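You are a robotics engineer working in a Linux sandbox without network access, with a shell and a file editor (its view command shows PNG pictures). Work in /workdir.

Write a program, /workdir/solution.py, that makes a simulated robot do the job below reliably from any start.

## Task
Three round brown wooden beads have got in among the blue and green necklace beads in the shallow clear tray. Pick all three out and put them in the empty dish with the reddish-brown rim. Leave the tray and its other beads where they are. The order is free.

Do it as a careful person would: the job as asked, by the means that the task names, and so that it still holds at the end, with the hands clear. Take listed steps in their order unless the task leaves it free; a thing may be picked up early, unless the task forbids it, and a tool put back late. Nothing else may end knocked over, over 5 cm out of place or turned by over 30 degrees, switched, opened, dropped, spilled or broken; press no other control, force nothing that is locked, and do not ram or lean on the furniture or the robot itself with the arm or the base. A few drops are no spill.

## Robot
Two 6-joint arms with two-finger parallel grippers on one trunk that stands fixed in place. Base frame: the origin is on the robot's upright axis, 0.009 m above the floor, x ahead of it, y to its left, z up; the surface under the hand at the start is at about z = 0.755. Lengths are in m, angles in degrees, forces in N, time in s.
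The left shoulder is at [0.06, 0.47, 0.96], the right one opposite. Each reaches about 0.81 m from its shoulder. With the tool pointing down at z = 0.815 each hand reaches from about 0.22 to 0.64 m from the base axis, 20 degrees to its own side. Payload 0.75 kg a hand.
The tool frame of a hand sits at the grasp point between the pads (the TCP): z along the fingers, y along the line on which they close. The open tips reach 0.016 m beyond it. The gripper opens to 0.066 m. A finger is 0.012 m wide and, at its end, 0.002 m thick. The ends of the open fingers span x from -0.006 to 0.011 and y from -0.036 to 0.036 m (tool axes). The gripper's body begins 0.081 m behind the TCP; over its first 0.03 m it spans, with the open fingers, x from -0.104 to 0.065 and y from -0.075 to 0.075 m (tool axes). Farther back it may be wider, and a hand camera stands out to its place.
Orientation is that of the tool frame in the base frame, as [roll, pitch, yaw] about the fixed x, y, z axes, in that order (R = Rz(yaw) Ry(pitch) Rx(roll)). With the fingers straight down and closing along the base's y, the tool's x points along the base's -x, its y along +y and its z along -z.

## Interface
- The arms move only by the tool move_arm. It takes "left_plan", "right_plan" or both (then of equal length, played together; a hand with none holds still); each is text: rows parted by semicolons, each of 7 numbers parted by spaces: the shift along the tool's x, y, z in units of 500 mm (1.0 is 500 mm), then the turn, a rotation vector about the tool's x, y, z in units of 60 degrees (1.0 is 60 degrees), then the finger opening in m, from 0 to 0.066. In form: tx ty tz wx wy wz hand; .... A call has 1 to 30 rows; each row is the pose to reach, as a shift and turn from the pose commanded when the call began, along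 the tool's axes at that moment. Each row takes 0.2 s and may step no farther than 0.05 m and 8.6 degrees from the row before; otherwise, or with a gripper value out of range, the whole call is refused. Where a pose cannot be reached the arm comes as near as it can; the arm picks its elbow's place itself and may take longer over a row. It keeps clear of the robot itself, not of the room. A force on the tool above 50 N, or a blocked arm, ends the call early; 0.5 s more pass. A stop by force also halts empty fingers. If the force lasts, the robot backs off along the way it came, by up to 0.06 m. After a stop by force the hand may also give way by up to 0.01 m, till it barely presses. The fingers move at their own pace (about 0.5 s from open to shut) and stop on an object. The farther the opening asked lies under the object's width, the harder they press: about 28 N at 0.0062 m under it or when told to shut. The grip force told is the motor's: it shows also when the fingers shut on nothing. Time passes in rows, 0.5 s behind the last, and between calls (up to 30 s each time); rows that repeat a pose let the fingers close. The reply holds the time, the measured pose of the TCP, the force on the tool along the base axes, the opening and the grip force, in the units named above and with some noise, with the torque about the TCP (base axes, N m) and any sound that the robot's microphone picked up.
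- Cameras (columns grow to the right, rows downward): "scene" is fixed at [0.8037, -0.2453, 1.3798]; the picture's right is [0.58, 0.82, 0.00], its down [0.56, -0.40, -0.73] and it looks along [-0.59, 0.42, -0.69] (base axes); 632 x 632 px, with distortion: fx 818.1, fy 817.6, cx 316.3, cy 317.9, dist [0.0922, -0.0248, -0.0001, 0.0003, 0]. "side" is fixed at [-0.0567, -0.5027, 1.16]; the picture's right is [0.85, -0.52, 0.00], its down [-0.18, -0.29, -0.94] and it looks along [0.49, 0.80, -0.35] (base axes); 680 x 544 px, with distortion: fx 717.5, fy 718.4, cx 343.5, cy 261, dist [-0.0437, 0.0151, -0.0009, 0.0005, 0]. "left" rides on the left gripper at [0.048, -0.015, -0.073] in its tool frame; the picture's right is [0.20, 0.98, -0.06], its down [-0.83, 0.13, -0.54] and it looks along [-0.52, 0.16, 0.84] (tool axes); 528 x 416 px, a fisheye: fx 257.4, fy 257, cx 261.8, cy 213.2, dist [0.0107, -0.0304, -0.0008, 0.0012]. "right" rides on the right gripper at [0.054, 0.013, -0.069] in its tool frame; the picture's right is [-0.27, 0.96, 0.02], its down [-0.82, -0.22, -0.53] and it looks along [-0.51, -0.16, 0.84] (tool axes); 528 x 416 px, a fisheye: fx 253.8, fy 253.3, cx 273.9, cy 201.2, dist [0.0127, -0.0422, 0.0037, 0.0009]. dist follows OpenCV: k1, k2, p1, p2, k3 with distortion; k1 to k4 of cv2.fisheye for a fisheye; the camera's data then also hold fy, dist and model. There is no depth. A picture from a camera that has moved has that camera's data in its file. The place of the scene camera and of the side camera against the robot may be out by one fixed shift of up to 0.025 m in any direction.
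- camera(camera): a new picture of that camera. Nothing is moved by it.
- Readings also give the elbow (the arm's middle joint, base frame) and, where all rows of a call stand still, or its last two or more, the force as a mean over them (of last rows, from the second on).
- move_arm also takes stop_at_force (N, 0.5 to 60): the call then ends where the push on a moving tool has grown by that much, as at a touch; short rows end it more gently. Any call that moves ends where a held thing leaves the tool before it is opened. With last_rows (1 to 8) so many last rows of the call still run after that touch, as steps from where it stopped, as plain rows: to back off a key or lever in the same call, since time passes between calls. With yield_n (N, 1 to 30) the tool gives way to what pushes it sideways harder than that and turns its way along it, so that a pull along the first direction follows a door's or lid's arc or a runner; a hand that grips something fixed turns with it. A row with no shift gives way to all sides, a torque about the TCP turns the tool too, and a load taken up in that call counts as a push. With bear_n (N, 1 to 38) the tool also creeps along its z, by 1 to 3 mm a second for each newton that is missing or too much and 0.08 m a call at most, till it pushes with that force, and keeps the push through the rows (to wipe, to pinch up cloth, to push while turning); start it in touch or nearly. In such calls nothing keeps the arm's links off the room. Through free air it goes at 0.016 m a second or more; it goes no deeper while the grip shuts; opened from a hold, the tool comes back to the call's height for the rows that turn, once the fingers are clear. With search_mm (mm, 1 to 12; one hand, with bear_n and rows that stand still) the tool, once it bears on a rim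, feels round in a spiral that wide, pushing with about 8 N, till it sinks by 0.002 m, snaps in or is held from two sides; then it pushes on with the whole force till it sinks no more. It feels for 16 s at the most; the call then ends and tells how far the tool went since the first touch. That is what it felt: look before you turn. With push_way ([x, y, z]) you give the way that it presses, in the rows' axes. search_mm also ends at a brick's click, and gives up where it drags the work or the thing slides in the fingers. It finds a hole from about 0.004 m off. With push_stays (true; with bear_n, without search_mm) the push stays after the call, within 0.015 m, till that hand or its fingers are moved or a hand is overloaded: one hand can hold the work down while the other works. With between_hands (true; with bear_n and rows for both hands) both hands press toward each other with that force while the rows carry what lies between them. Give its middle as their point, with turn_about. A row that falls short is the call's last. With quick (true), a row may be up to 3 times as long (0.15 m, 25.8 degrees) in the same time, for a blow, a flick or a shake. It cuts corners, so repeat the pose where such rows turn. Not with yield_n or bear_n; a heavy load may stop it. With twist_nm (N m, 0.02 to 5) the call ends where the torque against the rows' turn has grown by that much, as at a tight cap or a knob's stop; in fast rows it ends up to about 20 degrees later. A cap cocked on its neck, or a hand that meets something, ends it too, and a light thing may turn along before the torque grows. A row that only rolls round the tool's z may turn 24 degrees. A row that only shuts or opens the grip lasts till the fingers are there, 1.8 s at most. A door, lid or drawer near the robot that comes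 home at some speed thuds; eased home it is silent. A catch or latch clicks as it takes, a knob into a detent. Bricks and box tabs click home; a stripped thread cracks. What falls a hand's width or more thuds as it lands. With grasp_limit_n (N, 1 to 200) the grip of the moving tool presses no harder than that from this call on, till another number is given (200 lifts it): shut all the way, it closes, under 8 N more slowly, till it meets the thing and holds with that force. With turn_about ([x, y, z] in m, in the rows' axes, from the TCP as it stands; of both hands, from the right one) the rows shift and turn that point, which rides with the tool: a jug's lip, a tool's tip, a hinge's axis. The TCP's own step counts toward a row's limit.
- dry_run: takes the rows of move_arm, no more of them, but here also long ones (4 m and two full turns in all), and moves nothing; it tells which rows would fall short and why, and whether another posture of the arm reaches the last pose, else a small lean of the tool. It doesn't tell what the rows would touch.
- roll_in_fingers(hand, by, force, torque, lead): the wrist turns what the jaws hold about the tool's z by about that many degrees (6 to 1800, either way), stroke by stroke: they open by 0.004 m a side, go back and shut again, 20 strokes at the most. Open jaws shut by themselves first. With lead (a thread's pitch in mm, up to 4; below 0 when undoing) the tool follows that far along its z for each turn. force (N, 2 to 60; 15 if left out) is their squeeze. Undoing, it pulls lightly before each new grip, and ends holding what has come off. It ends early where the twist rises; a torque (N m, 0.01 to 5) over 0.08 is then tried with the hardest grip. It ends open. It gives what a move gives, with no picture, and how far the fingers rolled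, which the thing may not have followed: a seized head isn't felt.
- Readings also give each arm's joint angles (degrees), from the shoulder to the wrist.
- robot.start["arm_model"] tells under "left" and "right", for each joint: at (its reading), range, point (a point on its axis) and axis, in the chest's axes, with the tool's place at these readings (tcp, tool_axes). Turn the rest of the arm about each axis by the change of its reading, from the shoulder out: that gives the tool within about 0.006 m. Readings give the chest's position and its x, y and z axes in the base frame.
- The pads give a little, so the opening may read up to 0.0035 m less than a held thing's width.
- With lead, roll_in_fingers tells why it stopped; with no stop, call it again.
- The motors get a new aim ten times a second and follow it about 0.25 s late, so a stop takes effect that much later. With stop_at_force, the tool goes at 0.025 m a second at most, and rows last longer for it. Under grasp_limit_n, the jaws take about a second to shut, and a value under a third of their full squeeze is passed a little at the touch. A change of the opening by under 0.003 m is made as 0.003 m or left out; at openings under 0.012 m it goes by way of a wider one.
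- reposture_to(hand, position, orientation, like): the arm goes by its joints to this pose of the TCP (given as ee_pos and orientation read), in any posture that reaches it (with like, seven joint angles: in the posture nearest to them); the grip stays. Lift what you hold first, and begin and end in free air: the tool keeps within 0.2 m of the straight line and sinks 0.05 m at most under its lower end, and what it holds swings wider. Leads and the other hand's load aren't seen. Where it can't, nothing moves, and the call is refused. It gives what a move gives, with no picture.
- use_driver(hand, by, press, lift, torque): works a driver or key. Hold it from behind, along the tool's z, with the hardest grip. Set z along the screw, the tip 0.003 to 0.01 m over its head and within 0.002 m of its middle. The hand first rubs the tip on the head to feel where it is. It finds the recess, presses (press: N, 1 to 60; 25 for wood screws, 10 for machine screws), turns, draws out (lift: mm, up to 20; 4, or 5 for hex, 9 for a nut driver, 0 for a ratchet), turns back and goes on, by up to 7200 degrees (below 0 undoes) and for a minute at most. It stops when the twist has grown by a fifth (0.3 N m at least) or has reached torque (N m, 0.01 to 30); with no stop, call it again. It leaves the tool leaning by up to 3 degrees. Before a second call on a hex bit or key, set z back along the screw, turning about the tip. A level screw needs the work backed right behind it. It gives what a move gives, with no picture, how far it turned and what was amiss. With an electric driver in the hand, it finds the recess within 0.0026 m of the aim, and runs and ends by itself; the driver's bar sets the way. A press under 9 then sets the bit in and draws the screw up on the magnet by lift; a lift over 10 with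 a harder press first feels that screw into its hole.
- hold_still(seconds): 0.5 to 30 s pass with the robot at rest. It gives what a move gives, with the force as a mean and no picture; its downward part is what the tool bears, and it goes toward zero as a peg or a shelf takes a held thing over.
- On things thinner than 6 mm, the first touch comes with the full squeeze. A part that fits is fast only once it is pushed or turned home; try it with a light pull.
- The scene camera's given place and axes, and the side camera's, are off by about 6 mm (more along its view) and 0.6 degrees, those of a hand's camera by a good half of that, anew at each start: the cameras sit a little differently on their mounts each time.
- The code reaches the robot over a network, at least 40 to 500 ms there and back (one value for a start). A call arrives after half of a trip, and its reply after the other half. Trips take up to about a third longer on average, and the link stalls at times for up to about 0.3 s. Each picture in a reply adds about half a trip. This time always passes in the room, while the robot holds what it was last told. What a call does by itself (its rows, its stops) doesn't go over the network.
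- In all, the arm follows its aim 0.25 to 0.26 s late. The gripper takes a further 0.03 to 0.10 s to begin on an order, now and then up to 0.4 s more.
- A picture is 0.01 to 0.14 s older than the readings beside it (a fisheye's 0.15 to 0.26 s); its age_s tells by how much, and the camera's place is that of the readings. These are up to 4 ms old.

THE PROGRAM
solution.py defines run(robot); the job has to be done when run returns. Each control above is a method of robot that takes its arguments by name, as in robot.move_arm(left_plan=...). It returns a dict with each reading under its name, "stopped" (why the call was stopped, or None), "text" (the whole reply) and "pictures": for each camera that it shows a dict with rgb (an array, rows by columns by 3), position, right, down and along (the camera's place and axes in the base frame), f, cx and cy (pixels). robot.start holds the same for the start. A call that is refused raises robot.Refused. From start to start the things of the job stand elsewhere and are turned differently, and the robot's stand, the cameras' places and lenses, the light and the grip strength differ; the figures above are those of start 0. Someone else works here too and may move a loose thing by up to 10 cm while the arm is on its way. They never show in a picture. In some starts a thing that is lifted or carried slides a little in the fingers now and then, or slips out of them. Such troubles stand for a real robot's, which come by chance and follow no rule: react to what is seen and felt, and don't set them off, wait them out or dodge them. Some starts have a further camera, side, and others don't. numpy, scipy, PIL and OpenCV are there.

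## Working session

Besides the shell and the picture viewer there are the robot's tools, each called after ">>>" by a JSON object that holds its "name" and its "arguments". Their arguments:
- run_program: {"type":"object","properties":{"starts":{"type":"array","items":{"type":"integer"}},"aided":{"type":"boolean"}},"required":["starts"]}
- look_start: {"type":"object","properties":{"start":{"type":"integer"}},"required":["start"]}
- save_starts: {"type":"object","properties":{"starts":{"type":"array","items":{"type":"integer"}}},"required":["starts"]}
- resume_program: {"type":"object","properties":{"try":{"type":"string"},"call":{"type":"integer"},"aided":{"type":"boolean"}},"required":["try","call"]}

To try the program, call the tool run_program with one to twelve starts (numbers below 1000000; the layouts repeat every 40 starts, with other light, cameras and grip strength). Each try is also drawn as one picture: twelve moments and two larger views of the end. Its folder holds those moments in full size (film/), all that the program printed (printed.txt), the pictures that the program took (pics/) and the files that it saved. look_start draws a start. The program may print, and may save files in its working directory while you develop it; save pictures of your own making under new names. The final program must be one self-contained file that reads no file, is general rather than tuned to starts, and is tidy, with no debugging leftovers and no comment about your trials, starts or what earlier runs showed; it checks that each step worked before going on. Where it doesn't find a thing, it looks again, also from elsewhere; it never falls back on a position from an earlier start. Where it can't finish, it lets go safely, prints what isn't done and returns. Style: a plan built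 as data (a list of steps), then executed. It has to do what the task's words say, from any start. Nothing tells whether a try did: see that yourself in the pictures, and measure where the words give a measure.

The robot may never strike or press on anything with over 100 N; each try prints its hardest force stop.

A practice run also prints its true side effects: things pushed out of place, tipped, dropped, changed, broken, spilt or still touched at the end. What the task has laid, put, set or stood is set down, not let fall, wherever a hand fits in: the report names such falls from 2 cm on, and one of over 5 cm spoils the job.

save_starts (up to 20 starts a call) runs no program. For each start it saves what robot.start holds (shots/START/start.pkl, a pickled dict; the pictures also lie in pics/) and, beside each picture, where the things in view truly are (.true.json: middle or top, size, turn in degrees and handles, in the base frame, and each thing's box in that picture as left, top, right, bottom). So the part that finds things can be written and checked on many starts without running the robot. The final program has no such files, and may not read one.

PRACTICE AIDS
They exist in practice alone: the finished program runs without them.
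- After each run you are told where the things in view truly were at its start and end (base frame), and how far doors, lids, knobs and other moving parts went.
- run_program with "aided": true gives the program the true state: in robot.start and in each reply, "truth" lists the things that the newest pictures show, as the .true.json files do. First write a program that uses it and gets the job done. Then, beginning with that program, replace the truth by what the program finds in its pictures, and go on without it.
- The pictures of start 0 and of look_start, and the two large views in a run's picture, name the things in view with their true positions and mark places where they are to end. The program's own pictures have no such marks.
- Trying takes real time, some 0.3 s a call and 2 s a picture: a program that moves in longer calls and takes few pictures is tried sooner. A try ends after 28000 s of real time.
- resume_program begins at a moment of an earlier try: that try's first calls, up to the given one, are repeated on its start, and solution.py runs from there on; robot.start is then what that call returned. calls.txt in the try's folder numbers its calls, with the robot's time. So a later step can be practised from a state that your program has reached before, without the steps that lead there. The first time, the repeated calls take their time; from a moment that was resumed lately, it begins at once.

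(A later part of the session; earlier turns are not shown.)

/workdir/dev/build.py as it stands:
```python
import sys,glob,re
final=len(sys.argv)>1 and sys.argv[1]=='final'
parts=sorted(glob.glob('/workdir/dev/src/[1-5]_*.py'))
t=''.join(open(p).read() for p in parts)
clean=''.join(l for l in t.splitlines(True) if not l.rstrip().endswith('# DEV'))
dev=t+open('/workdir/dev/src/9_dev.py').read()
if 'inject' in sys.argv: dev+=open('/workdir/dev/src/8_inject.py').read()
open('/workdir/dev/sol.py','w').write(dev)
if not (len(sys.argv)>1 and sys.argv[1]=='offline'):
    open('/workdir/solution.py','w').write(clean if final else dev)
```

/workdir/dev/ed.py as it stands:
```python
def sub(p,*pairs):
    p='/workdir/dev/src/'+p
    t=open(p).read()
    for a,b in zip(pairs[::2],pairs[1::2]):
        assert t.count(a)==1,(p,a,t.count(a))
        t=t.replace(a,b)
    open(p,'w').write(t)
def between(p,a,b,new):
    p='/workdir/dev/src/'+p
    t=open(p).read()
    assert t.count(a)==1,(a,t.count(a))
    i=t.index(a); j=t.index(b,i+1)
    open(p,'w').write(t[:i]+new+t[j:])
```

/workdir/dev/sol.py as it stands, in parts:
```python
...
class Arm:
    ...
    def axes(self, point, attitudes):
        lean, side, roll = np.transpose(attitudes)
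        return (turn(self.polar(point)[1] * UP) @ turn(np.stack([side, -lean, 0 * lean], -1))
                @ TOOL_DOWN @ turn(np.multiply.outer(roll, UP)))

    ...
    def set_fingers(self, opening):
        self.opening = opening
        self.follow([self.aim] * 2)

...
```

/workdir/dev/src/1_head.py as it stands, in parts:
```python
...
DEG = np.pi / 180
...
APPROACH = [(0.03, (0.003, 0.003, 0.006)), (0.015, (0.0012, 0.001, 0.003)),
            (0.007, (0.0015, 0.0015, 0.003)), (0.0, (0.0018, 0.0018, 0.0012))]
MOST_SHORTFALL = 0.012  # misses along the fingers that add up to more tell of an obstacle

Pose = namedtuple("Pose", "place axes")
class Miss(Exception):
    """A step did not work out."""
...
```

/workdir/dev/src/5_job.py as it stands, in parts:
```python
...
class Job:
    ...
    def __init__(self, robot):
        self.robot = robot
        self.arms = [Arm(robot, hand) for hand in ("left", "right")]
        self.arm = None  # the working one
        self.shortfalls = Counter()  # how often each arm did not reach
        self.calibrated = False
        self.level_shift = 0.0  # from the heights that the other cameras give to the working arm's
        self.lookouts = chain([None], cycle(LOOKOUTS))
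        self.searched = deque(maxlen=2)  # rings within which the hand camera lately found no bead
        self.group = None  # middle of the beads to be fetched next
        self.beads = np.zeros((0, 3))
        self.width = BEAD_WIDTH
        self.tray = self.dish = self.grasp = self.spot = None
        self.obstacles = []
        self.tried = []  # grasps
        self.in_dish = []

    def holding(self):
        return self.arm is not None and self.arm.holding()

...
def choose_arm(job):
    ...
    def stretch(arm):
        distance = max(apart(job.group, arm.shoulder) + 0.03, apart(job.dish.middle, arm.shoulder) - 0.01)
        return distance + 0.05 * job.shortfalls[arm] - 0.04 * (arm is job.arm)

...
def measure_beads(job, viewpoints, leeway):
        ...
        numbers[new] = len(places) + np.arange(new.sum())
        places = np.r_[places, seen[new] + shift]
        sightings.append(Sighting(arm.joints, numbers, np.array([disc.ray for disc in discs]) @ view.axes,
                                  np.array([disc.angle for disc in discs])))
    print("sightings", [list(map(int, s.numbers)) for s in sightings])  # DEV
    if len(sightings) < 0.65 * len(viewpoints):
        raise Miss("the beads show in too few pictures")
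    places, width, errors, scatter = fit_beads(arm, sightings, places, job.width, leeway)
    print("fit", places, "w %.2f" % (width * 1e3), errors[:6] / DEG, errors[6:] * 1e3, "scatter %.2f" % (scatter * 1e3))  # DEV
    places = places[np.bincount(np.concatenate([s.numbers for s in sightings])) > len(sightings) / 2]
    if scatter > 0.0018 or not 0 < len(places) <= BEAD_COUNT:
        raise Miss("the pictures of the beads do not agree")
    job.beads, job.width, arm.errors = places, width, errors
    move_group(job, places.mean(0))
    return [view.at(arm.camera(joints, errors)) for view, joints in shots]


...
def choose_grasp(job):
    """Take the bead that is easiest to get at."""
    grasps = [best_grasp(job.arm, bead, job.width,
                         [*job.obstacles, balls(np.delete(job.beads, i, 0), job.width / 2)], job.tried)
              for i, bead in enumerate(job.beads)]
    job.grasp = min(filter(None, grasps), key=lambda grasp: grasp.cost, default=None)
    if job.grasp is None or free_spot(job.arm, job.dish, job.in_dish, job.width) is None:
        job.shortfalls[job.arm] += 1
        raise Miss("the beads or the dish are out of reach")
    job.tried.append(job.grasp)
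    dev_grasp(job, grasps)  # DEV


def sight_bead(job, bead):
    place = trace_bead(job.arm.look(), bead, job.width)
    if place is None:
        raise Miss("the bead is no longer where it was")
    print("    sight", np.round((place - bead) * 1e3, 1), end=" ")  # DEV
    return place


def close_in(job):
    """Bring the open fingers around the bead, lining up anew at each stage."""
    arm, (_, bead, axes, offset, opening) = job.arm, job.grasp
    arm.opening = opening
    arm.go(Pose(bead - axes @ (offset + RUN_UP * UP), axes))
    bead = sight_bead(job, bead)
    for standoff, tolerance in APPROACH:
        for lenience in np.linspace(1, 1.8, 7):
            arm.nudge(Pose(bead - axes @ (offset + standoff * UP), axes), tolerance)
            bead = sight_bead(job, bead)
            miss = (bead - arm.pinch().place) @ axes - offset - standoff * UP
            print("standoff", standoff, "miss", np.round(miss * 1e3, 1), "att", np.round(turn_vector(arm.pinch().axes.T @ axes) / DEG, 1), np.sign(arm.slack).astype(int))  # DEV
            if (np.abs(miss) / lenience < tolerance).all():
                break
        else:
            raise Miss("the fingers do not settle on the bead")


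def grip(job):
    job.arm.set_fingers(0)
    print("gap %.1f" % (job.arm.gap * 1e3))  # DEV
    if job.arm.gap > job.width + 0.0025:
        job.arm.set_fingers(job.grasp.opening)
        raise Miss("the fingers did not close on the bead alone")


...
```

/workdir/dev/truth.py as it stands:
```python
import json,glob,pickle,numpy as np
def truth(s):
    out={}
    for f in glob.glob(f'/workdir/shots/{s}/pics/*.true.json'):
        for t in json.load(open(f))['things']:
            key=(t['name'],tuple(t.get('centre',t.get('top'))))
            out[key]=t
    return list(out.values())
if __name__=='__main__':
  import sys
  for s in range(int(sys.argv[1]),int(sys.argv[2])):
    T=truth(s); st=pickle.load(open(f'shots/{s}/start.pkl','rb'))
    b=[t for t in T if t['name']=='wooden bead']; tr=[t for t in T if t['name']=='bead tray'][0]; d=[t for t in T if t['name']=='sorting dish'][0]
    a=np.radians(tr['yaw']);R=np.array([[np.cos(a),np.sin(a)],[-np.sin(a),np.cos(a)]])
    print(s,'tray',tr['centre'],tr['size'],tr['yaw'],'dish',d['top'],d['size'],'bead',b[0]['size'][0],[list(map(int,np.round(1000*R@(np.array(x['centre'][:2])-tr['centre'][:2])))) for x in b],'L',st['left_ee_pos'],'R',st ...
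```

```bash
cd /workdir/dev; python - <<'E'
from ed import *
sub('5_job.py','''        self.tried = []  # grasps
''','''        self.tried = []  # grasps
        self.extra_depth = 0.0  # how much farther off than they look the beads have proved to be
''','''def close_in(job):
''','''def trim_depth(job, sense):
    """The camera tells distance least well: reach deeper after an empty grip, less deep after a touch."""
    job.extra_depth = np.clip(job.extra_depth + 0.0015 * sense, -0.0045, 0.0045)


def close_in(job):
''','''    bead = sight_bead(job, bead)
    for standoff, tolerance in APPROACH:
        for lenience in np.linspace(1, 1.8, 7):
''','''    bead = sight_bead(job, bead + job.extra_depth * axes[:, 2])
    for standoff, tolerance in APPROACH:
        shortfall = 0.0
        for lenience in LENIENCES:
''','''                break
        else:
            raise Miss("the fingers do not settle on the bead")
''','''                break
            shortfall += miss[2]
            if shortfall > MOST_SHORTFALL or lenience == LENIENCES[-1]:
                if standoff == 0 and miss[2] > 0:
                    trim_depth(job, -1)
                raise Miss("the fingers do not settle on the bead")
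''','''    job.arm.set_fingers(0)
    print("gap''','''    try:
        job.arm.set_fingers(0)
    finally:
        if not job.holding():
            trim_depth(job, 1)
    print("gap''','''errors[:6] / DEG, errors[6:] * 1e3,''','''errors[:6] / DEG, errors[6:] / DEG,''',
'''self.shortfalls = Counter()  # how often each arm did not reach''','''self.out_of_reach = Counter()  # how often, for each arm''',
'''0.05 * job.shortfalls[arm]''','''0.05 * job.out_of_reach[arm]''',
'''job.shortfalls[job.arm] += 1''','''job.out_of_reach[job.arm] += 1''')
sub('1_head.py','''MOST_SHORTFALL = 0.012  # misses along the fingers that add up to more tell of an obstacle
''','''LENIENCES = np.linspace(1, 1.8, 7)  # the allowed miss grows with each move at a stage
MOST_SHORTFALL = 0.011  # if these moves fall short by more in all, something is in the way
''')
E
python build.py; cat src/8_inject.py
```

```text
# ---------------------------------------------------------------- DEV fault injection
DROPS = {1: 4, 3: 1, 5: 4}   # grip number: carrying call in which the fingers let go
_move = Recorder.move_arm
INJ = dict(grips=0, k=0, shut=False, carry=0, close=0)


def move_arm(self, **kw):
    key = "left_plan" if "left_plan" in kw else "right_plan"
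    shut = float(kw[key].split()[-1]) == 0
    if shut and not INJ["shut"]:
        INJ["grips"] += 1; INJ["k"] = 0
    elif shut:
        INJ["k"] += 1
    INJ["shut"] = shut
    if shut and DROPS.get(INJ["grips"]) == INJ["k"]:
        rows = [r.split() for r in kw[key].split(";")]
        for r in rows[1:]: r[-1] = "0.03"
        self.robot.move_arm(**{**kw, key: "; ".join(" ".join(r) for r in rows)})
        kw = {**kw, key: "0 0 0 0 0 0 0; 0 0 0 0 0 0 0"}
    return _move(self, **kw)


Recorder.move_arm = move_arm
_carry, _close_in = carry, close_in
_rng = np.random.default_rng()


def offset():
    a = _rng.uniform(0, 6.28)
    return 0.09 * np.array([np.cos(a), np.sin(a), 0])


def carry(job):
    INJ["carry"] += 1
    if INJ["carry"] == 3:
        d = offset(); DEV["misses"].append(f"INJECT dish {d}")
        job.dish = job.dish._replace(middle=job.dish.middle + d); job.in_dish = [b + d for b in job.in_dish]
    _carry(job)


def close_in(job):
    INJ["close"] += 1
    if INJ["close"] == 1:
        d = offset(); DEV["misses"].append(f"INJECT tray {d}")
        job.group = job.group + d; job.grasp = job.grasp._replace(bead=job.grasp.bead + d)
        if not np.isfinite(job.arm.strain(job.grasp.bead, job.grasp.axes)): raise Miss("injected")
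    _close_in(job)
```

>>> {"name": "run_program", "arguments": {"starts": [770125,65,1009,600011,123456,98765,445566,871234]}}

```text
start 770125: the program ran to its end; ended at 291 s after 159 calls; force stops 0; side effects: none; picture: runs/018_start770125/film.png
truly, at the start (base frame, m): wooden bead middle [0.634, 0.132, 0.799], turned -47.0 degrees; sorting dish top [0.387, -0.094, 0.793], turned -99.0 degrees; wooden bead middle [0.616, 0.092, 0.799], turned 127.0 degrees; wooden bead middle [0.598, 0.109, 0.799], turned -148.0 degrees; bead tray middle [0.622, 0.109, 0.797], turned 144.0 degrees; sorting dish middle [0.387, -0.094, 0.802], turned -99.0 degrees; large pearl bead middle [0.552, 0.279, 0.799], turned -17.0 degrees; large pearl bead middle [0.563, 0.285, 0.799], turned 57.0 degrees; large pearl bead middle [0.563, 0.298, 0.799], turned -54.0 degrees; large pearl bead middle [0.574, 0.267, 0.799], turned 131.0 degrees; pearl dish middle [0.569, 0.285, 0.802], turned -128.0 degrees; large pearl bead middle [0.575, 0.279, 0.799], turned 168.0 degrees; large pearl bead middle [0.574, 0.292, 0.799], turned -155.0 degrees; large pearl bead middle [0.573, 0.305, 0.799], turned -17.0 degrees; crystal bead middle [0.579, -0.217, 0.794], turned -49.0 degrees; pearl bead middle [0.57, -0.237, 0.794], turned -39.0 degrees
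truly, at the end (base frame, m): wooden bead middle [0.388, -0.083, 0.802], turned -154.0 degrees; sorting dish top [0.387, -0.097, 0.793], turned -99.0 degrees; wooden bead middle [0.375, -0.119, 0.802], turned 148.0 degrees; wooden bead middle [0.409, -0.107, 0.802], turned -164.0 degrees; bead tray middle [0.626, 0.106, 0.797], turned 143.0 degrees; tare key of the scale middle [0.522, 0.538, 0.809], slid to -0.0 (shut 0.0, open 0.002); bead scale middle [0.583, 0.527, 0.801], turned -138.0 degrees; power key of the scale middle [0.578, 0.588, 0.809], slid to -0.0 (shut 0.0, open 0.002); large pearl bead middle [0.563, 0.298, 0.799], turned -54.0 degrees; large pearl bead middle [0.552, 0.279, 0.799], turned -17.0 degrees; large pearl bead middle [0.573, 0.305, 0.799], turned -17.0 degrees; large pearl bead middle [0.563, 0.285, 0.799], turned 57.0 degrees
truly, parts that move: tare key of the scale slides from 0 (shut) to 2 (open) mm: -0 at the start, -0 to -0 on the way, -0 at the end; power key of the scale slides from 0 (shut) to 2 (open) mm: -0 at the start, -0 to -0 on the way, -0 at the end
Done: all three wooden beads lie in the dish.
SUMMARY calls 160 time 291.2 cpu 18 []

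start 65: the program ran to its end; ended at 271 s after 154 calls; force stops 0; side effects: none; picture: runs/018_start65/film.png
truly, at the start (base frame, m): wooden bead middle [0.541, -0.006, 0.735], turned -21.0 degrees; sorting dish top [0.296, -0.018, 0.73], turned 70.0 degrees; wooden bead middle [0.507, -0.026, 0.735], turned 92.0 degrees; wooden bead middle [0.503, -0.005, 0.735], turned 92.0 degrees; bead tray middle [0.52, -0.017, 0.733], turned 109.0 degrees; beading line middle [0.431, -0.101, 0.729]; faceted bead middle [0.428, -0.258, 0.732], turned 11.0 degrees; flower pendant middle [0.471, -0.165, 0.73], turned -94.0 degrees; oval bead middle [0.479, -0.145, 0.731], turned -7.0 degrees; pearl bead middle [0.437, -0.26, 0.731], turned 48.0 degrees; pearl bead middle [0.432, -0.266, 0.731], turned 95.0 degrees; faceted bead middle [0.483, -0.135, 0.731], turned -17.0 degrees; crystal bead middle [0.464, -0.106, 0.73], turned 80.0 degrees; pearl bead middle [0.445, -0.265, 0.731], turned 21.0 degrees; crystal bead middle [0.436, -0.273, 0.731], turned 85.0 degrees; faceted bead middle [0.486, -0.127, 0.731], turned -13.0 degrees
truly, at the end (base frame, m): wooden bead middle [0.286, -0.026, 0.738], turned -29.0 degrees; sorting dish top [0.297, -0.015, 0.73], turned 70.0 degrees; wooden bead middle [0.31, -0.021, 0.738], turned 109.0 degrees; wooden bead middle [0.282, 0.001, 0.738], turned 42.0 degrees; bead tray middle [0.52, -0.017, 0.733], turned 109.0 degrees; power key of the scale middle [0.391, 0.391, 0.744], slid to -0.0 (shut 0.0, open 0.001); lid middle [0.559, 0.625, 0.901], turned -69.0 degrees; bead scale middle [0.446, 0.388, 0.736], turned -55.0 degrees; tare key of the scale middle [0.429, 0.335, 0.744], slid to -0.0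 (shut 0.0, open 0.001); chain-nose pliers middle [0.453, -0.538, 0.73], turned -35.0 degrees; arm of the pliers middle [0.455, -0.508, 0.73], turned to -0.0 degrees (shut 0.0, open 30.0); tweezers middle [0.48, -0.458, 0.731], turned -27.0 degrees; leaf of the tweezers middle [0.477, -0.45, 0.73], turned to -0.0 degrees (shut 0.0, open 5.0); faceted bead middle [0.427, -0.299, 0.732], turned 11.0 degrees; oval bead middle [0.432, -0.289, 0.734], turned -26.0 degrees; bottle of distilled water middle [0.559, 0.625, 0.816], turned -69.0 degrees
truly, parts that move: power key of the scale slides from 0 (shut) to 1 (open) mm: -0 at the start, -0 to -0 on the way, -0 at the end; tare key of the scale slides from 0 (shut) to 1 (open) mm: -0 at the start, -0 to -0 on the way, -0 at the end; arm of the pliers turns from 0 (shut) to 30 (open) degrees: -0 at the start, -0 to -0 on the way, -0 at the end; leaf of the tweezers turns from 0 (shut) to 5 (open) degrees: -0 at the start, -0 to -0 on the way, -0 at the end
Done: all three wooden beads lie in the dish.
SUMMARY calls 155 time 271.1 cpu 16 []

start 1009: the program ran to its end; ended at 364 s after 162 calls; force stops 0; side effects: none; picture: runs/018_start1009/film.png
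truly, at the start (base frame, m): wooden bead middle [0.715, 0.141, 0.88], turned -2.0 degrees; sorting dish top [0.426, -0.044, 0.873], turned 155.0 degrees; wooden bead middle [0.695, 0.182, 0.88], turned 24.0 degrees; wooden bead middle [0.72, 0.195, 0.88], turned -159.0 degrees; bead tray middle [0.704, 0.166, 0.877], turned 15.0 degrees; sorting dish middle [0.426, -0.044, 0.883], turned 155.0 degrees; pearl bead middle [0.582, -0.218, 0.875], turned -115.0 degrees; faceted bead middle [0.582, -0.232, 0.876], turned -14.0 degrees; oval bead middle [0.592, -0.224, 0.878], turned -51.0 degrees; speckled bead middle [0.604, -0.22, 0.876], turned 23.0 degrees; beading line middle [0.653, 0.052, 0.871]; bead box middle [0.61, -0.228, 0.885], turned -88.0 degrees; faceted bead middle [0.676, 0.13, 0.875], turned 37.0 degrees; pearl bead middle [0.614, -0.221, 0.875], turned 60.0 degrees; small crystal bead middle [0.68, 0.179, 0.873], turned 15.0 degrees; large pearl bead middle [0.657, 0.327, 0.88], turned 26.0 degrees
truly, at the end (base frame, m): wooden bead middle [0.41, -0.035, 0.883], turned -101.0 degrees; sorting dish top [0.427, -0.045, 0.873], turned 155.0 degrees; wooden bead middle [0.426, -0.071, 0.884], turned 11.0 degrees; wooden bead middle [0.447, -0.042, 0.884], turned -162.0 degrees; bead tray middle [0.705, 0.166, 0.877], turned 15.0 degrees; tare key of the scale middle [0.568, 0.513, 0.889], slid to -0.0 (shut 0.0, open 0.002); power key of the scale middle [0.616, 0.573, 0.889], slid to -0.0 (shut 0.0, open 0.002); bead scale middle [0.631, 0.511, 0.881], turned -129.0 degrees
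truly, parts that move: tare key of the scale slides from 0 (shut) to 2 (open) mm: -0 at the start, -0 to -0 on the way, -0 at the end; power key of the scale slides from 0 (shut) to 2 (open) mm: -0 at the start, -0 to -0 on the way, -0 at the end
Done: all three wooden beads lie in the dish.
SUMMARY calls 163 time 363.7 cpu 16 []

start 600011: the program ran to its end; ended at 312 s after 165 calls; force stops 0; side effects: none; picture: runs/018_start600011/film.png
truly, at the start (base frame, m): wooden bead middle [0.511, 0.018, 0.834], turned 78.0 degrees; sorting dish top [0.462, -0.209, 0.827], turned -155.0 degrees; wooden bead middle [0.545, 0.045, 0.834], turned -153.0 degrees; wooden bead middle [0.56, 0.025, 0.834], turned 103.0 degrees; bead tray middle [0.536, 0.029, 0.831], turned -46.0 degrees; faceted bead middle [0.491, 0.036, 0.829], turned -24.0 degrees; small crystal bead middle [0.532, 0.035, 0.827], turned -17.0 degrees; small crystal bead middle [0.531, 0.028, 0.827], turned -61.0 degrees; large pearl bead middle [0.569, 0.185, 0.833], turned 1.0 degrees; large pearl bead middle [0.569, 0.198, 0.833], turned 38.0 degrees; small crystal bead middle [0.534, 0.018, 0.827], turned -57.0 degrees; large pearl bead middle [0.579, 0.166, 0.833], turned 38.0 degrees; large pearl bead middle [0.58, 0.179, 0.833], turned 112.0 degrees; small crystal bead middle [0.535, 0.006, 0.827], turned -57.0 degrees; large pearl bead middle [0.58, 0.191, 0.833], turned -100.0 degrees; small crystal bead middle [0.543, 0.017, 0.827], turned -42.0 degrees
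truly, at the end (base frame, m): wooden bead middle [0.433, -0.219, 0.837], turned 67.0 degrees; sorting dish top [0.464, -0.208, 0.827], turned -155.0 degrees; wooden bead middle [0.45, -0.204, 0.837], turned -141.0 degrees; wooden bead middle [0.487, -0.195, 0.838], turned -28.0 degrees; bead tray middle [0.537, 0.03, 0.831], turned -46.0 degrees; power key of the scale middle [0.519, 0.447, 0.843], slid to -0.0 (shut 0.0, open 0.002); lid middle [0.604, 0.675, 1.026], turned -87.0 degrees; tare key of the scale middle [0.531, 0.372, 0.843], slid to -0.0 (shut 0.0, open 0.002); oval bead middle [0.54, -0.399, 0.832], turned -42.0 degrees; tweezers middle [0.565, -0.495, 0.829], turned -4.0 degrees; bead scale middle [0.574, 0.417, 0.835], turned -81.0 degrees; bead box middle [0.559, -0.4, 0.838], turned -79.0 degrees; faceted bead middle [0.545, -0.364, 0.829], turned -5.0 degrees; pearl bead middle [0.554, -0.369, 0.829], turned 32.0 degrees; arm of the pliers middle [0.541, -0.611, 0.828], turned to 0.0 degrees (shut 0.0, open 30.0); bottle of distilled water middle [0.604, 0.675, 0.927], turned -87.0 degrees
truly, parts that move: power key of the scale slides from 0 (shut) to 2 (open) mm: -0 at the start, -0 to -0 on the way, -0 at the end; tare key of the scale slides from 0 (shut) to 2 (open) mm: -0 at the start, -0 to -0 on the way, -0 at the end; arm of the pliers turns from 0 (shut) to 30 (open) degrees: 0 at the start, 0 to 0 on the way, 0 at the end
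Done: all three wooden beads lie in the dish.
SUMMARY calls 166 time 312.2 cpu 17 []

start 123456: the program ran to its end; ended at 302 s after 144 calls; force stops 0; side effects: none; picture: runs/018_start123456/film.png
truly, at the start (base frame, m): wooden bead middle [0.481, -0.017, 0.707], turned -26.0 degrees; sorting dish top [0.359, -0.064, 0.701], turned -72.0 degrees; wooden bead middle [0.479, 0.024, 0.707], turned -158.0 degrees; wooden bead middle [0.51, 0.021, 0.707], turned 96.0 degrees; bead tray middle [0.481, 0.008, 0.705], turned -9.0 degrees; large pearl bead middle [0.465, 0.183, 0.707], turned -10.0 degrees; sorting dish middle [0.359, -0.064, 0.709], turned -72.0 degrees; large pearl bead middle [0.474, 0.19, 0.707], turned 64.0 degrees; large pearl bead middle [0.486, 0.174, 0.707], turned 138.0 degrees; large pearl bead middle [0.472, 0.202, 0.707], turned -47.0 degrees; large pearl bead middle [0.485, 0.186, 0.707], turned 175.0 degrees; pearl dish middle [0.479, 0.191, 0.709], turned -121.0 degrees; large pearl bead middle [0.483, 0.198, 0.707], turned -148.0 degrees; large pearl bead middle [0.496, 0.181, 0.707], turned -84.0 degrees; large pearl bead middle [0.481, 0.209, 0.707], turned -10.0 degrees; large pearl bead middle [0.494, 0.194, 0.707], turned -47.0 degrees
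truly, at the end (base frame, m): wooden bead middle [0.354, -0.054, 0.71], turned 12.0 degrees; sorting dish top [0.363, -0.071, 0.701], turned -72.0 degrees; wooden bead middle [0.378, -0.071, 0.71], turned -151.0 degrees; wooden bead middle [0.35, -0.092, 0.71], turned 127.0 degrees; bead tray middle [0.481, 0.008, 0.705], turned -9.0 degrees; lid middle [0.492, 0.62, 0.862], turned -44.0 degrees; power key of the scale middle [0.414, 0.347, 0.716], slid to -0.0 (shut 0.0, open 0.001); bottle of distilled water middle [0.492, 0.62, 0.782], turned -44.0 degrees; tweezers middle [0.502, -0.509, 0.703], turned -32.0 degrees; leaf of the tweezers middle [0.499, -0.501, 0.703], turned to -0.0 degrees (shut 0.0, open 5.0); bead scale middle [0.471, 0.335, 0.709], turned -64.0 degrees; bead box middle [0.508, -0.353, 0.711], turned -97.0 degrees; tare key of the scale middle [0.445, 0.284, 0.716], slid to -0.0 (shut 0.0, open 0.001); arm of the pliers middle [0.522, -0.562, 0.702], turned to 0.0 degrees (shut 0.0, open 30.0); chain-nose pliers middle [0.528, -0.592, 0.702], turned -20.0 degrees; large pearl bead middle [0.481, 0.209, 0.707], turned -10.0 degrees
truly, parts that move: leaf of the tweezers turns from 0 (shut) to 5 (open) degrees: -0 at the start, -0 to -0 on the way, -0 at the end; power key of the scale slides from 0 (shut) to 1 (open) mm: -0 at the start, -0 to -0 on the way, -0 at the end; tare key of the scale slides from 0 (shut) to 1 (open) mm: -0 at the start, -0 to -0 on the way, -0 at the end; arm of the pliers turns from 0 (shut) to 30 (open) degrees: 0 at the start, 0 to 0 on the way, 0 at the end
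Done: all three wooden beads lie in the dish.
SUMMARY calls 145 time 302.0 cpu 15 []

start 98765: the program ran to its end; ended at 304 s after 166 calls; force stops 0; side effects: none; picture: runs/018_start98765/film.png
truly, at the start (base frame, m): wooden bead middle [0.537, 0.078, 0.754], turned -47.0 degrees; sorting dish top [0.289, -0.149, 0.748], turned -99.0 degrees; wooden bead middle [0.518, 0.037, 0.754], turned 127.0 degrees; wooden bead middle [0.501, 0.054, 0.754], turned -148.0 degrees; bead tray middle [0.524, 0.054, 0.752], turned 144.0 degrees; sorting dish middle [0.289, -0.149, 0.757], turned -99.0 degrees; large pearl bead middle [0.455, 0.224, 0.755], turned -17.0 degrees; large pearl bead middle [0.477, 0.212, 0.755], turned 131.0 degrees; large pearl bead middle [0.466, 0.23, 0.755], turned 57.0 degrees; crystal bead middle [0.481, -0.272, 0.75], turned -49.0 degrees; small crystal bead middle [0.475, -0.277, 0.748], turned 25.0 degrees; small crystal bead middle [0.472, -0.284, 0.748], turned 136.0 degrees; large pearl bead middle [0.477, 0.224, 0.755], turned 168.0 degrees; speckled bead middle [0.48, -0.284, 0.751], turned 62.0 degrees; speckled bead middle [0.505, 0.098, 0.751], turned 74.0 degrees; pearl bead middle [0.473, -0.292, 0.75], turned -39.0 degrees
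truly, at the end (base frame, m): wooden bead middle [0.297, -0.139, 0.757], turned -153.0 degrees; sorting dish top [0.293, -0.15, 0.748], turned -99.0 degrees; wooden bead middle [0.31, -0.172, 0.757], turned 164.0 degrees; wooden bead middle [0.271, -0.169, 0.757], turned -134.0 degrees; bead tray middle [0.524, 0.054, 0.752], turned 144.0 degrees; tare key of the scale middle [0.424, 0.483, 0.764], slid to -0.0 (shut 0.0, open 0.002); power key of the scale middle [0.481, 0.534, 0.764], slid to -0.0 (shut 0.0, open 0.002); bead scale middle [0.485, 0.472, 0.756], turned -138.0 degrees; arm of the pliers middle [0.523, -0.529, 0.749], turned to 0.0 degrees (shut 0.0, open 30.0); faceted bead middle [0.476, -0.314, 0.751], turned -12.0 degrees; pearl bead middle [0.488, -0.315, 0.75], turned 35.0 degrees; chain-nose pliers middle [0.538, -0.554, 0.749], turned -1.0 degrees; pearl bead middle [0.476, -0.3, 0.75], turned -113.0 degrees; oval bead middle [0.485, -0.305, 0.752], turned -49.0 degrees; pearl bead middle [0.473, -0.292, 0.75], turned -39.0 degrees; small crystal bead middle [0.511, -0.339, 0.748], turned -86.0 degrees
truly, parts that move: arm of the pliers turns from 0 (shut) to 30 (open) degrees: 0 at the start, 0 to 0 on the way, 0 at the end; tare key of the scale slides from 0 (shut) to 2 (open) mm: -0 at the start, -0 to -0 on the way, -0 at the end; power key of the scale slides from 0 (shut) to 2 (open) mm: -0 at the start, -0 to -0 on the way, -0 at the end
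Done: all three wooden beads lie in the dish.
SUMMARY calls 167 time 304.2 cpu 18 []

start 445566: the program ran to its end; ended at 294 s after 156 calls; force stops 0; side effects: none; picture: runs/018_start445566/film.png
truly, at the start (base frame, m): wooden bead middle [0.399, 0.418, 0.735], turned -139.0 degrees; sorting dish top [0.359, 0.09, 0.729], turned 162.0 degrees; wooden bead middle [0.438, 0.419, 0.735], turned -27.0 degrees; wooden bead middle [0.432, 0.398, 0.735], turned 154.0 degrees; bead tray middle [0.423, 0.417, 0.733], turned -100.0 degrees; sorting dish middle [0.359, 0.09, 0.738], turned 162.0 degrees; pearl bead middle [0.505, 0.077, 0.731], turned -43.0 degrees; faceted bead middle [0.507, 0.057, 0.731], turned -16.0 degrees; pearl bead middle [0.507, 0.069, 0.731], turned -117.0 degrees; speckled bead middle [0.512, 0.083, 0.731], turned 58.0 degrees; pearl bead middle [0.512, 0.075, 0.731], turned 95.0 degrees; oval bead middle [0.515, 0.064, 0.733], turned -53.0 degrees; pearl bead middle [0.516, 0.055, 0.731], turned 31.0 degrees; crystal bead middle [0.514, 0.094, 0.731], turned -53.0 degrees; pearl bead middle [0.519, 0.072, 0.731], turned 169.0 degrees; pearl bead middle [0.519, 0.08, 0.731], turned 132.0 degrees
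truly, at the end (base frame, m): wooden bead middle [0.377, 0.094, 0.738], turned 179.0 degrees; sorting dish top [0.363, 0.084, 0.729], turned 162.0 degrees; wooden bead middle [0.352, 0.075, 0.738], turned -105.0 degrees; wooden bead middle [0.342, 0.108, 0.738], turned -165.0 degrees; bead tray middle [0.422, 0.417, 0.733], turned -100.0 degrees; large pearl bead middle [0.286, 0.511, 0.735], turned 96.0 degrees; large pearl bead middle [0.277, 0.518, 0.735], turned 170.0 degrees; large pearl bead middle [0.266, 0.513, 0.735], turned 59.0 degrees; large pearl bead middle [0.288, 0.534, 0.735], turned -116.0 degrees; large pearl bead middle [0.278, 0.53, 0.735], turned -79.0 degrees; large pearl bead middle [0.267, 0.525, 0.735], turned -42.0 degrees; pearl dish middle [0.274, 0.523, 0.738], turned -15.0 degrees; large pearl bead middle [0.257, 0.52, 0.735], turned 96.0 degrees; large pearl bead middle [0.279, 0.541, 0.735], turned 22.0 degrees; large pearl bead middle [0.268, 0.536, 0.735], turned 59.0 degrees; large pearl bead middle [0.258, 0.531, 0.735], turned 22.0 degrees
Done: all three wooden beads lie in the dish.
SUMMARY calls 157 time 294.1 cpu 20 []

start 871234: the program ran to its end; ended at 275 s after 156 calls; force stops 0; side effects: none; picture: runs/018_start871234/film.png
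truly, at the start (base frame, m): wooden bead middle [0.539, 0.037, 0.875], turned -156.0 degrees; sorting dish top [0.416, -0.026, 0.869], turned 2.0 degrees; wooden bead middle [0.573, 0.068, 0.875], turned 33.0 degrees; wooden bead middle [0.592, 0.042, 0.875], turned -28.0 degrees; bead tray middle [0.561, 0.054, 0.872], turned -60.0 degrees; sorting dish middle [0.416, -0.026, 0.879], turned 2.0 degrees; faceted bead middle [0.518, 0.071, 0.871], turned -37.0 degrees; large pearl bead middle [0.552, 0.192, 0.875], turned 8.0 degrees; large pearl bead middle [0.553, 0.214, 0.875], turned -29.0 degrees; large pearl bead middle [0.56, 0.203, 0.875], turned 82.0 degrees; large pearl bead middle [0.56, 0.225, 0.875], turned 8.0 degrees; pearl dish middle [0.565, 0.205, 0.879], turned -103.0 degrees; large pearl bead middle [0.566, 0.214, 0.875], turned -130.0 degrees; large pearl bead middle [0.573, 0.202, 0.875], turned -167.0 degrees; tare key of the scale middle [0.533, 0.34, 0.885], slid to -0.0 (shut 0.0, open 0.002); large pearl bead middle [0.573, 0.225, 0.875], turned -66.0 degrees
truly, at the end (base frame, m): wooden bead middle [0.404, -0.007, 0.878], turned 128.0 degrees; sorting dish top [0.415, -0.027, 0.869], turned 2.0 degrees; wooden bead middle [0.437, -0.025, 0.879], turned 8.0 degrees; wooden bead middle [0.402, -0.046, 0.879], turned -78.0 degrees; bead tray middle [0.561, 0.054, 0.872], turned -60.0 degrees; tare key of the scale middle [0.533, 0.34, 0.885], slid to -0.0 (shut 0.0, open 0.002); bead box middle [0.555, -0.391, 0.88], turned -63.0 degrees; bead scale middle [0.587, 0.374, 0.876], turned -96.0 degrees
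truly, parts that move: tare key of the scale slides from 0 (shut) to 2 (open) mm: -0 at the start, -0 to -0 on the way, -0 at the end; power key of the scale slides from 0 (shut) to 2 (open) mm: -0 at the start, -0 to -0 on the way, -0 at the end
Done: all three wooden beads lie in the dish.
SUMMARY calls 157 time 275.3 cpu 16 []
```

```bash
cd /workdir/dev; cat t_reach.py; cat t_start.py; ls ../shots | wc -l; python -c "
import numpy as np
r=np.random.default_rng(5)
a=[int(r.integers(100,24000))*40+l for l in range(40)]
b=[int(r.integers(100,24000))*40+l for l in [24,2,35,7,16]*4]
print(a[:20]);print(a[20:]);print(b)"
```

```text
import pickle,time,types,sys
from sol import *
from truth import truth
np.set_printoptions(precision=0,suppress=True,linewidth=220)
dz=float(sys.argv[1])
for s in map(int,sys.argv[2:]):
    st=pickle.load(open(f'../shots/{s}/start.pkl','rb'));T=truth(s)
    B=np.array([t['centre'] for t in T if t['name']=='wooden bead'])+dz*UP;D=[t for t in T if 'top' in t][0]; tr=[t for t in T if t['name']=='bead tray'][0]
    job=Job(types.SimpleNamespace(start=st)); job.group=B.mean(0); w=tr['size'][0]/5.52
    dish=Ring(np.r_[D['top'][:2],job.group[2]+DISH_RIM],0.052,1)
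    arm=min(job.arms,key=lambda arm:max(apart(job.group, arm.shoulder) + 0.03, apart(dish.middle, arm.shoulder) - 0.01))
    R=turn(np.radians(tr['yaw'])*UP); c=np.r_[tr['centre'][:2],job.group[2]+TRAY_RIM]
    tray=Tray(c+(np.array([[-1,-1,0],[1,-1,0],[1,1,0],[-1,1,0]])*(np.r_[tr['size'][:2],0]-.001)/2)@R.T,1)
    out=[];t0=time.time()
    while len(B):
        gs=[best_grasp(arm,b,w,[wall_balls(tray_rim(tray)),balls(np.delete(B,k,0),w/2)],[]) for k,b in enumerate(B)]
        if not any(gs): out.append('NONE');break
        k=int(np.argmin([g.cost if g else 99 for g in gs]));g=gs[k];B=np.delete(B,k,0)
        p=(g.bead-g.axes@g.offset)[None]
        room=min(finger_room(p,g.axes[None],(w,g.opening),o)[0] for o in [wall_balls(tray_rim(tray)),balls(B,w/2)])
        out.append('%.2f %s r%.1f q%.0f'%(g.cost,arm.attitude(Pose(g.bead,g.axes))/DEG,room*1e3,arm.joints_for(Pose(p[0],g.axes),arm.zero)[1]/DEG))
    print(s,arm.hand[0],' | '.join(out),'%.1fs'%(time.time()-t0))
    out=[];t0=time.time();inn=[]
    for _ in range(3):
        p=free_spot(arm,dish,inn,w)
        if p is None: out.append('NONE');break
        inn.append(p.place)
        d=(p.place-dish.middle)@turn(arm.polar(p.place)[1]*UP)
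        out.append('%s %s q%.1f rim%.0f h%.0f'%(d[:2]*1e3,arm.attitude(p)/DEG,arm.joints_for(p,arm.zero)[1]/DEG,1e3*finger_room(np.array([p.place,p.place+.05*UP]),np.array([p.axes]*2),(w,w+RELEASE),wall_balls(dish_rim(dish)))[0],1e3*arm.hand_room(p.place,p.axes,p.place[2])))
    print('     ',' | '.join(out),'%.1fs'%(time.time()-t0))
import pickle,numpy as np
from truth import truth
for s in range(40):
    st=pickle.load(open(f'/workdir/shots/{s}/start.pkl','rb')); T=truth(s)
    tr=[t for t in T if t['name']=='bead tray'][0]; d=[t for t in T if t['name']=='sorting dish'][0]
    print(s,np.round(st['left_ee_pos'],2),np.round(st['right_ee_pos'],2),st['left_orientation'],st['right_orientation'],'tray',np.round(tr['centre'],2),'dish',np.round(d['top'],2),'side' in st['pictures'])
79
[645240, 773561, 25642, 776363, 452204, 496645, 606486, 277207, 940408, 55529, 269690, 370491, 550052, 394493, 129294, 47295, 4976, 50617, 146258, 959219]
[186580, 627661, 721262, 228183, 273824, 419825, 255666, 935347, 173908, 862189, 766590, 811111, 114632, 379153, 604394, 475355, 640596, 650917, 637758, 62159]
[920904, 535122, 867755, 263487, 349616, 844944, 182642, 65395, 361447, 653296, 120864, 835802, 330075, 221287, 524496, 860064, 849002, 837835, 296967, 21696]
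```

>>> {"name": "save_starts", "arguments": {"starts": [645240,773561,25642,776363,452204,496645,606486,277207,940408,55529,269690,370491,550052,394493,129294,47295,4976,50617,146258,959219]}}

```text
shots/645240: start.pkl, pics/000_scene.true.json, pics/000_right.true.json, pics/000_left.true.json, pics/000_side.true.json
shots/773561: start.pkl, pics/000_scene.true.json, pics/000_right.true.json, pics/000_left.true.json, pics/000_side.true.json
shots/25642: start.pkl, pics/000_scene.true.json, pics/000_right.true.json, pics/000_left.true.json, pics/000_side.true.json
shots/776363: start.pkl, pics/000_scene.true.json, pics/000_right.true.json, pics/000_left.true.json, pics/000_side.true.json
shots/452204: start.pkl, pics/000_scene.true.json, pics/000_right.true.json, pics/000_left.true.json, pics/000_side.true.json
shots/496645: start.pkl, pics/000_scene.true.json, pics/000_right.true.json, pics/000_left.true.json, pics/000_side.true.json
shots/606486: start.pkl, pics/000_scene.true.json, pics/000_right.true.json, pics/000_left.true.json, pics/000_side.true.json
shots/277207: start.pkl, pics/000_scene.true.json, pics/000_right.true.json, pics/000_left.true.json, pics/000_side.true.json
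shots/940408: start.pkl, pics/000_scene.true.json, pics/000_right.true.json, pics/000_left.true.json, pics/000_side.true.json
shots/55529: start.pkl, pics/000_scene.true.json, pics/000_right.true.json, pics/000_left.true.json, pics/000_side.true.json
shots/269690: start.pkl, pics/000_scene.true.json, pics/000_right.true.json, pics/000_left.true.json, pics/000_side.true.json
shots/370491: start.pkl, pics/000_scene.true.json, pics/000_right.true.json, pics/000_left.true.json, pics/000_side.true.json
shots/550052: start.pkl, pics/000_scene.true.json, pics/000_right.true.json, pics/000_left.true.json, pics/000_side.true.json
shots/394493: start.pkl, pics/000_scene.true.json, pics/000_right.true.json, pics/000_left.true.json, pics/000_side.true.json
shots/129294: start.pkl, pics/000_scene.true.json, pics/000_right.true.json, pics/000_left.true.json, pics/000_side.true.json
shots/47295: start.pkl, pics/000_scene.true.json, pics/000_right.true.json, pics/000_left.true.json, pics/000_side.true.json
shots/4976: start.pkl, pics/000_scene.true.json, pics/000_right.true.json, pics/000_left.true.json, pics/000_side.true.json
shots/50617: start.pkl, pics/000_scene.true.json, pics/000_right.true.json, pics/000_left.true.json, pics/000_side.true.json
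shots/146258: start.pkl, pics/000_scene.true.json, pics/000_right.true.json, pics/000_left.true.json, pics/000_side.true.json
shots/959219: start.pkl, pics/000_scene.true.json, pics/000_right.true.json, pics/000_left.true.json, pics/000_side.true.json
```

>>> {"name": "save_starts", "arguments": {"starts": [186580,627661,721262,228183,273824,419825,255666,935347,173908,862189,766590,811111,114632,379153,604394,475355,640596,650917,637758,62159]}}

```text
shots/186580: start.pkl, pics/000_scene.true.json, pics/000_right.true.json, pics/000_left.true.json, pics/000_side.true.json
shots/627661: start.pkl, pics/000_scene.true.json, pics/000_right.true.json, pics/000_left.true.json, pics/000_side.true.json
shots/721262: start.pkl, pics/000_scene.true.json, pics/000_right.true.json, pics/000_left.true.json, pics/000_side.true.json
shots/228183: start.pkl, pics/000_scene.true.json, pics/000_right.true.json, pics/000_left.true.json, pics/000_side.true.json
shots/273824: start.pkl, pics/000_scene.true.json, pics/000_right.true.json, pics/000_left.true.json, pics/000_side.true.json
shots/419825: start.pkl, pics/000_scene.true.json, pics/000_right.true.json, pics/000_left.true.json, pics/000_side.true.json
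shots/255666: start.pkl, pics/000_scene.true.json, pics/000_right.true.json, pics/000_left.true.json, pics/000_side.true.json
shots/935347: start.pkl, pics/000_scene.true.json, pics/000_right.true.json, pics/000_left.true.json, pics/000_side.true.json
shots/173908: start.pkl, pics/000_scene.true.json, pics/000_right.true.json, pics/000_left.true.json, pics/000_side.true.json
shots/862189: start.pkl, pics/000_scene.true.json, pics/000_right.true.json, pics/000_left.true.json, pics/000_side.true.json
shots/766590: start.pkl, pics/000_scene.true.json, pics/000_right.true.json, pics/000_left.true.json, pics/000_side.true.json
shots/811111: start.pkl, pics/000_scene.true.json, pics/000_right.true.json, pics/000_left.true.json, pics/000_side.true.json
shots/114632: start.pkl, pics/000_scene.true.json, pics/000_right.true.json, pics/000_left.true.json, pics/000_side.true.json
shots/379153: start.pkl, pics/000_scene.true.json, pics/000_right.true.json, pics/000_left.true.json, pics/000_side.true.json
shots/604394: start.pkl, pics/000_scene.true.json, pics/000_right.true.json, pics/000_left.true.json, pics/000_side.true.json
shots/475355: start.pkl, pics/000_scene.true.json, pics/000_right.true.json, pics/000_left.true.json, pics/000_side.true.json
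shots/640596: start.pkl, pics/000_scene.true.json, pics/000_right.true.json, pics/000_left.true.json, pics/000_side.true.json
shots/650917: start.pkl, pics/000_scene.true.json, pics/000_right.true.json, pics/000_left.true.json, pics/000_side.true.json
shots/637758: start.pkl, pics/000_scene.true.json, pics/000_right.true.json, pics/000_left.true.json, pics/000_side.true.json
shots/62159: start.pkl, pics/000_scene.true.json, pics/000_right.true.json, pics/000_left.true.json, pics/000_side.true.json
```

>>> {"name": "save_starts", "arguments": {"starts": [920904,535122,867755,263487,349616,844944,182642,65395,361447,653296,120864,835802,330075,221287,524496,860064,849002,837835,296967,21696]}}

```text
shots/920904: start.pkl, pics/000_scene.true.json, pics/000_right.true.json, pics/000_left.true.json, pics/000_side.true.json
shots/535122: start.pkl, pics/000_scene.true.json, pics/000_right.true.json, pics/000_left.true.json, pics/000_side.true.json
shots/867755: start.pkl, pics/000_scene.true.json, pics/000_right.true.json, pics/000_left.true.json, pics/000_side.true.json
shots/263487: start.pkl, pics/000_scene.true.json, pics/000_right.true.json, pics/000_left.true.json, pics/000_side.true.json
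shots/349616: start.pkl, pics/000_scene.true.json, pics/000_right.true.json, pics/000_left.true.json, pics/000_side.true.json
shots/844944: start.pkl, pics/000_scene.true.json, pics/000_right.true.json, pics/000_left.true.json, pics/000_side.true.json
shots/182642: start.pkl, pics/000_scene.true.json, pics/000_right.true.json, pics/000_left.true.json, pics/000_side.true.json
shots/65395: start.pkl, pics/000_scene.true.json, pics/000_right.true.json, pics/000_left.true.json, pics/000_side.true.json
shots/361447: start.pkl, pics/000_scene.true.json, pics/000_right.true.json, pics/000_left.true.json, pics/000_side.true.json
shots/653296: start.pkl, pics/000_scene.true.json, pics/000_right.true.json, pics/000_left.true.json, pics/000_side.true.json
shots/120864: start.pkl, pics/000_scene.true.json, pics/000_right.true.json, pics/000_left.true.json, pics/000_side.true.json
shots/835802: start.pkl, pics/000_scene.true.json, pics/000_right.true.json, pics/000_left.true.json, pics/000_side.true.json
shots/330075: start.pkl, pics/000_scene.true.json, pics/000_right.true.json, pics/000_left.true.json, pics/000_side.true.json
shots/221287: start.pkl, pics/000_scene.true.json, pics/000_right.true.json, pics/000_left.true.json, pics/000_side.true.json
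shots/524496: start.pkl, pics/000_scene.true.json, pics/000_right.true.json, pics/000_left.true.json, pics/000_side.true.json
shots/860064: start.pkl, pics/000_scene.true.json, pics/000_right.true.json, pics/000_left.true.json, pics/000_side.true.json
shots/849002: start.pkl, pics/000_scene.true.json, pics/000_right.true.json, pics/000_left.true.json, pics/000_side.true.json
shots/837835: start.pkl, pics/000_scene.true.json, pics/000_right.true.json, pics/000_left.true.json, pics/000_side.true.json
shots/296967: start.pkl, pics/000_scene.true.json, pics/000_right.true.json, pics/000_left.true.json, pics/000_side.true.json
shots/21696: start.pkl, pics/000_scene.true.json, pics/000_right.true.json, pics/000_left.true.json, pics/000_side.true.json
```

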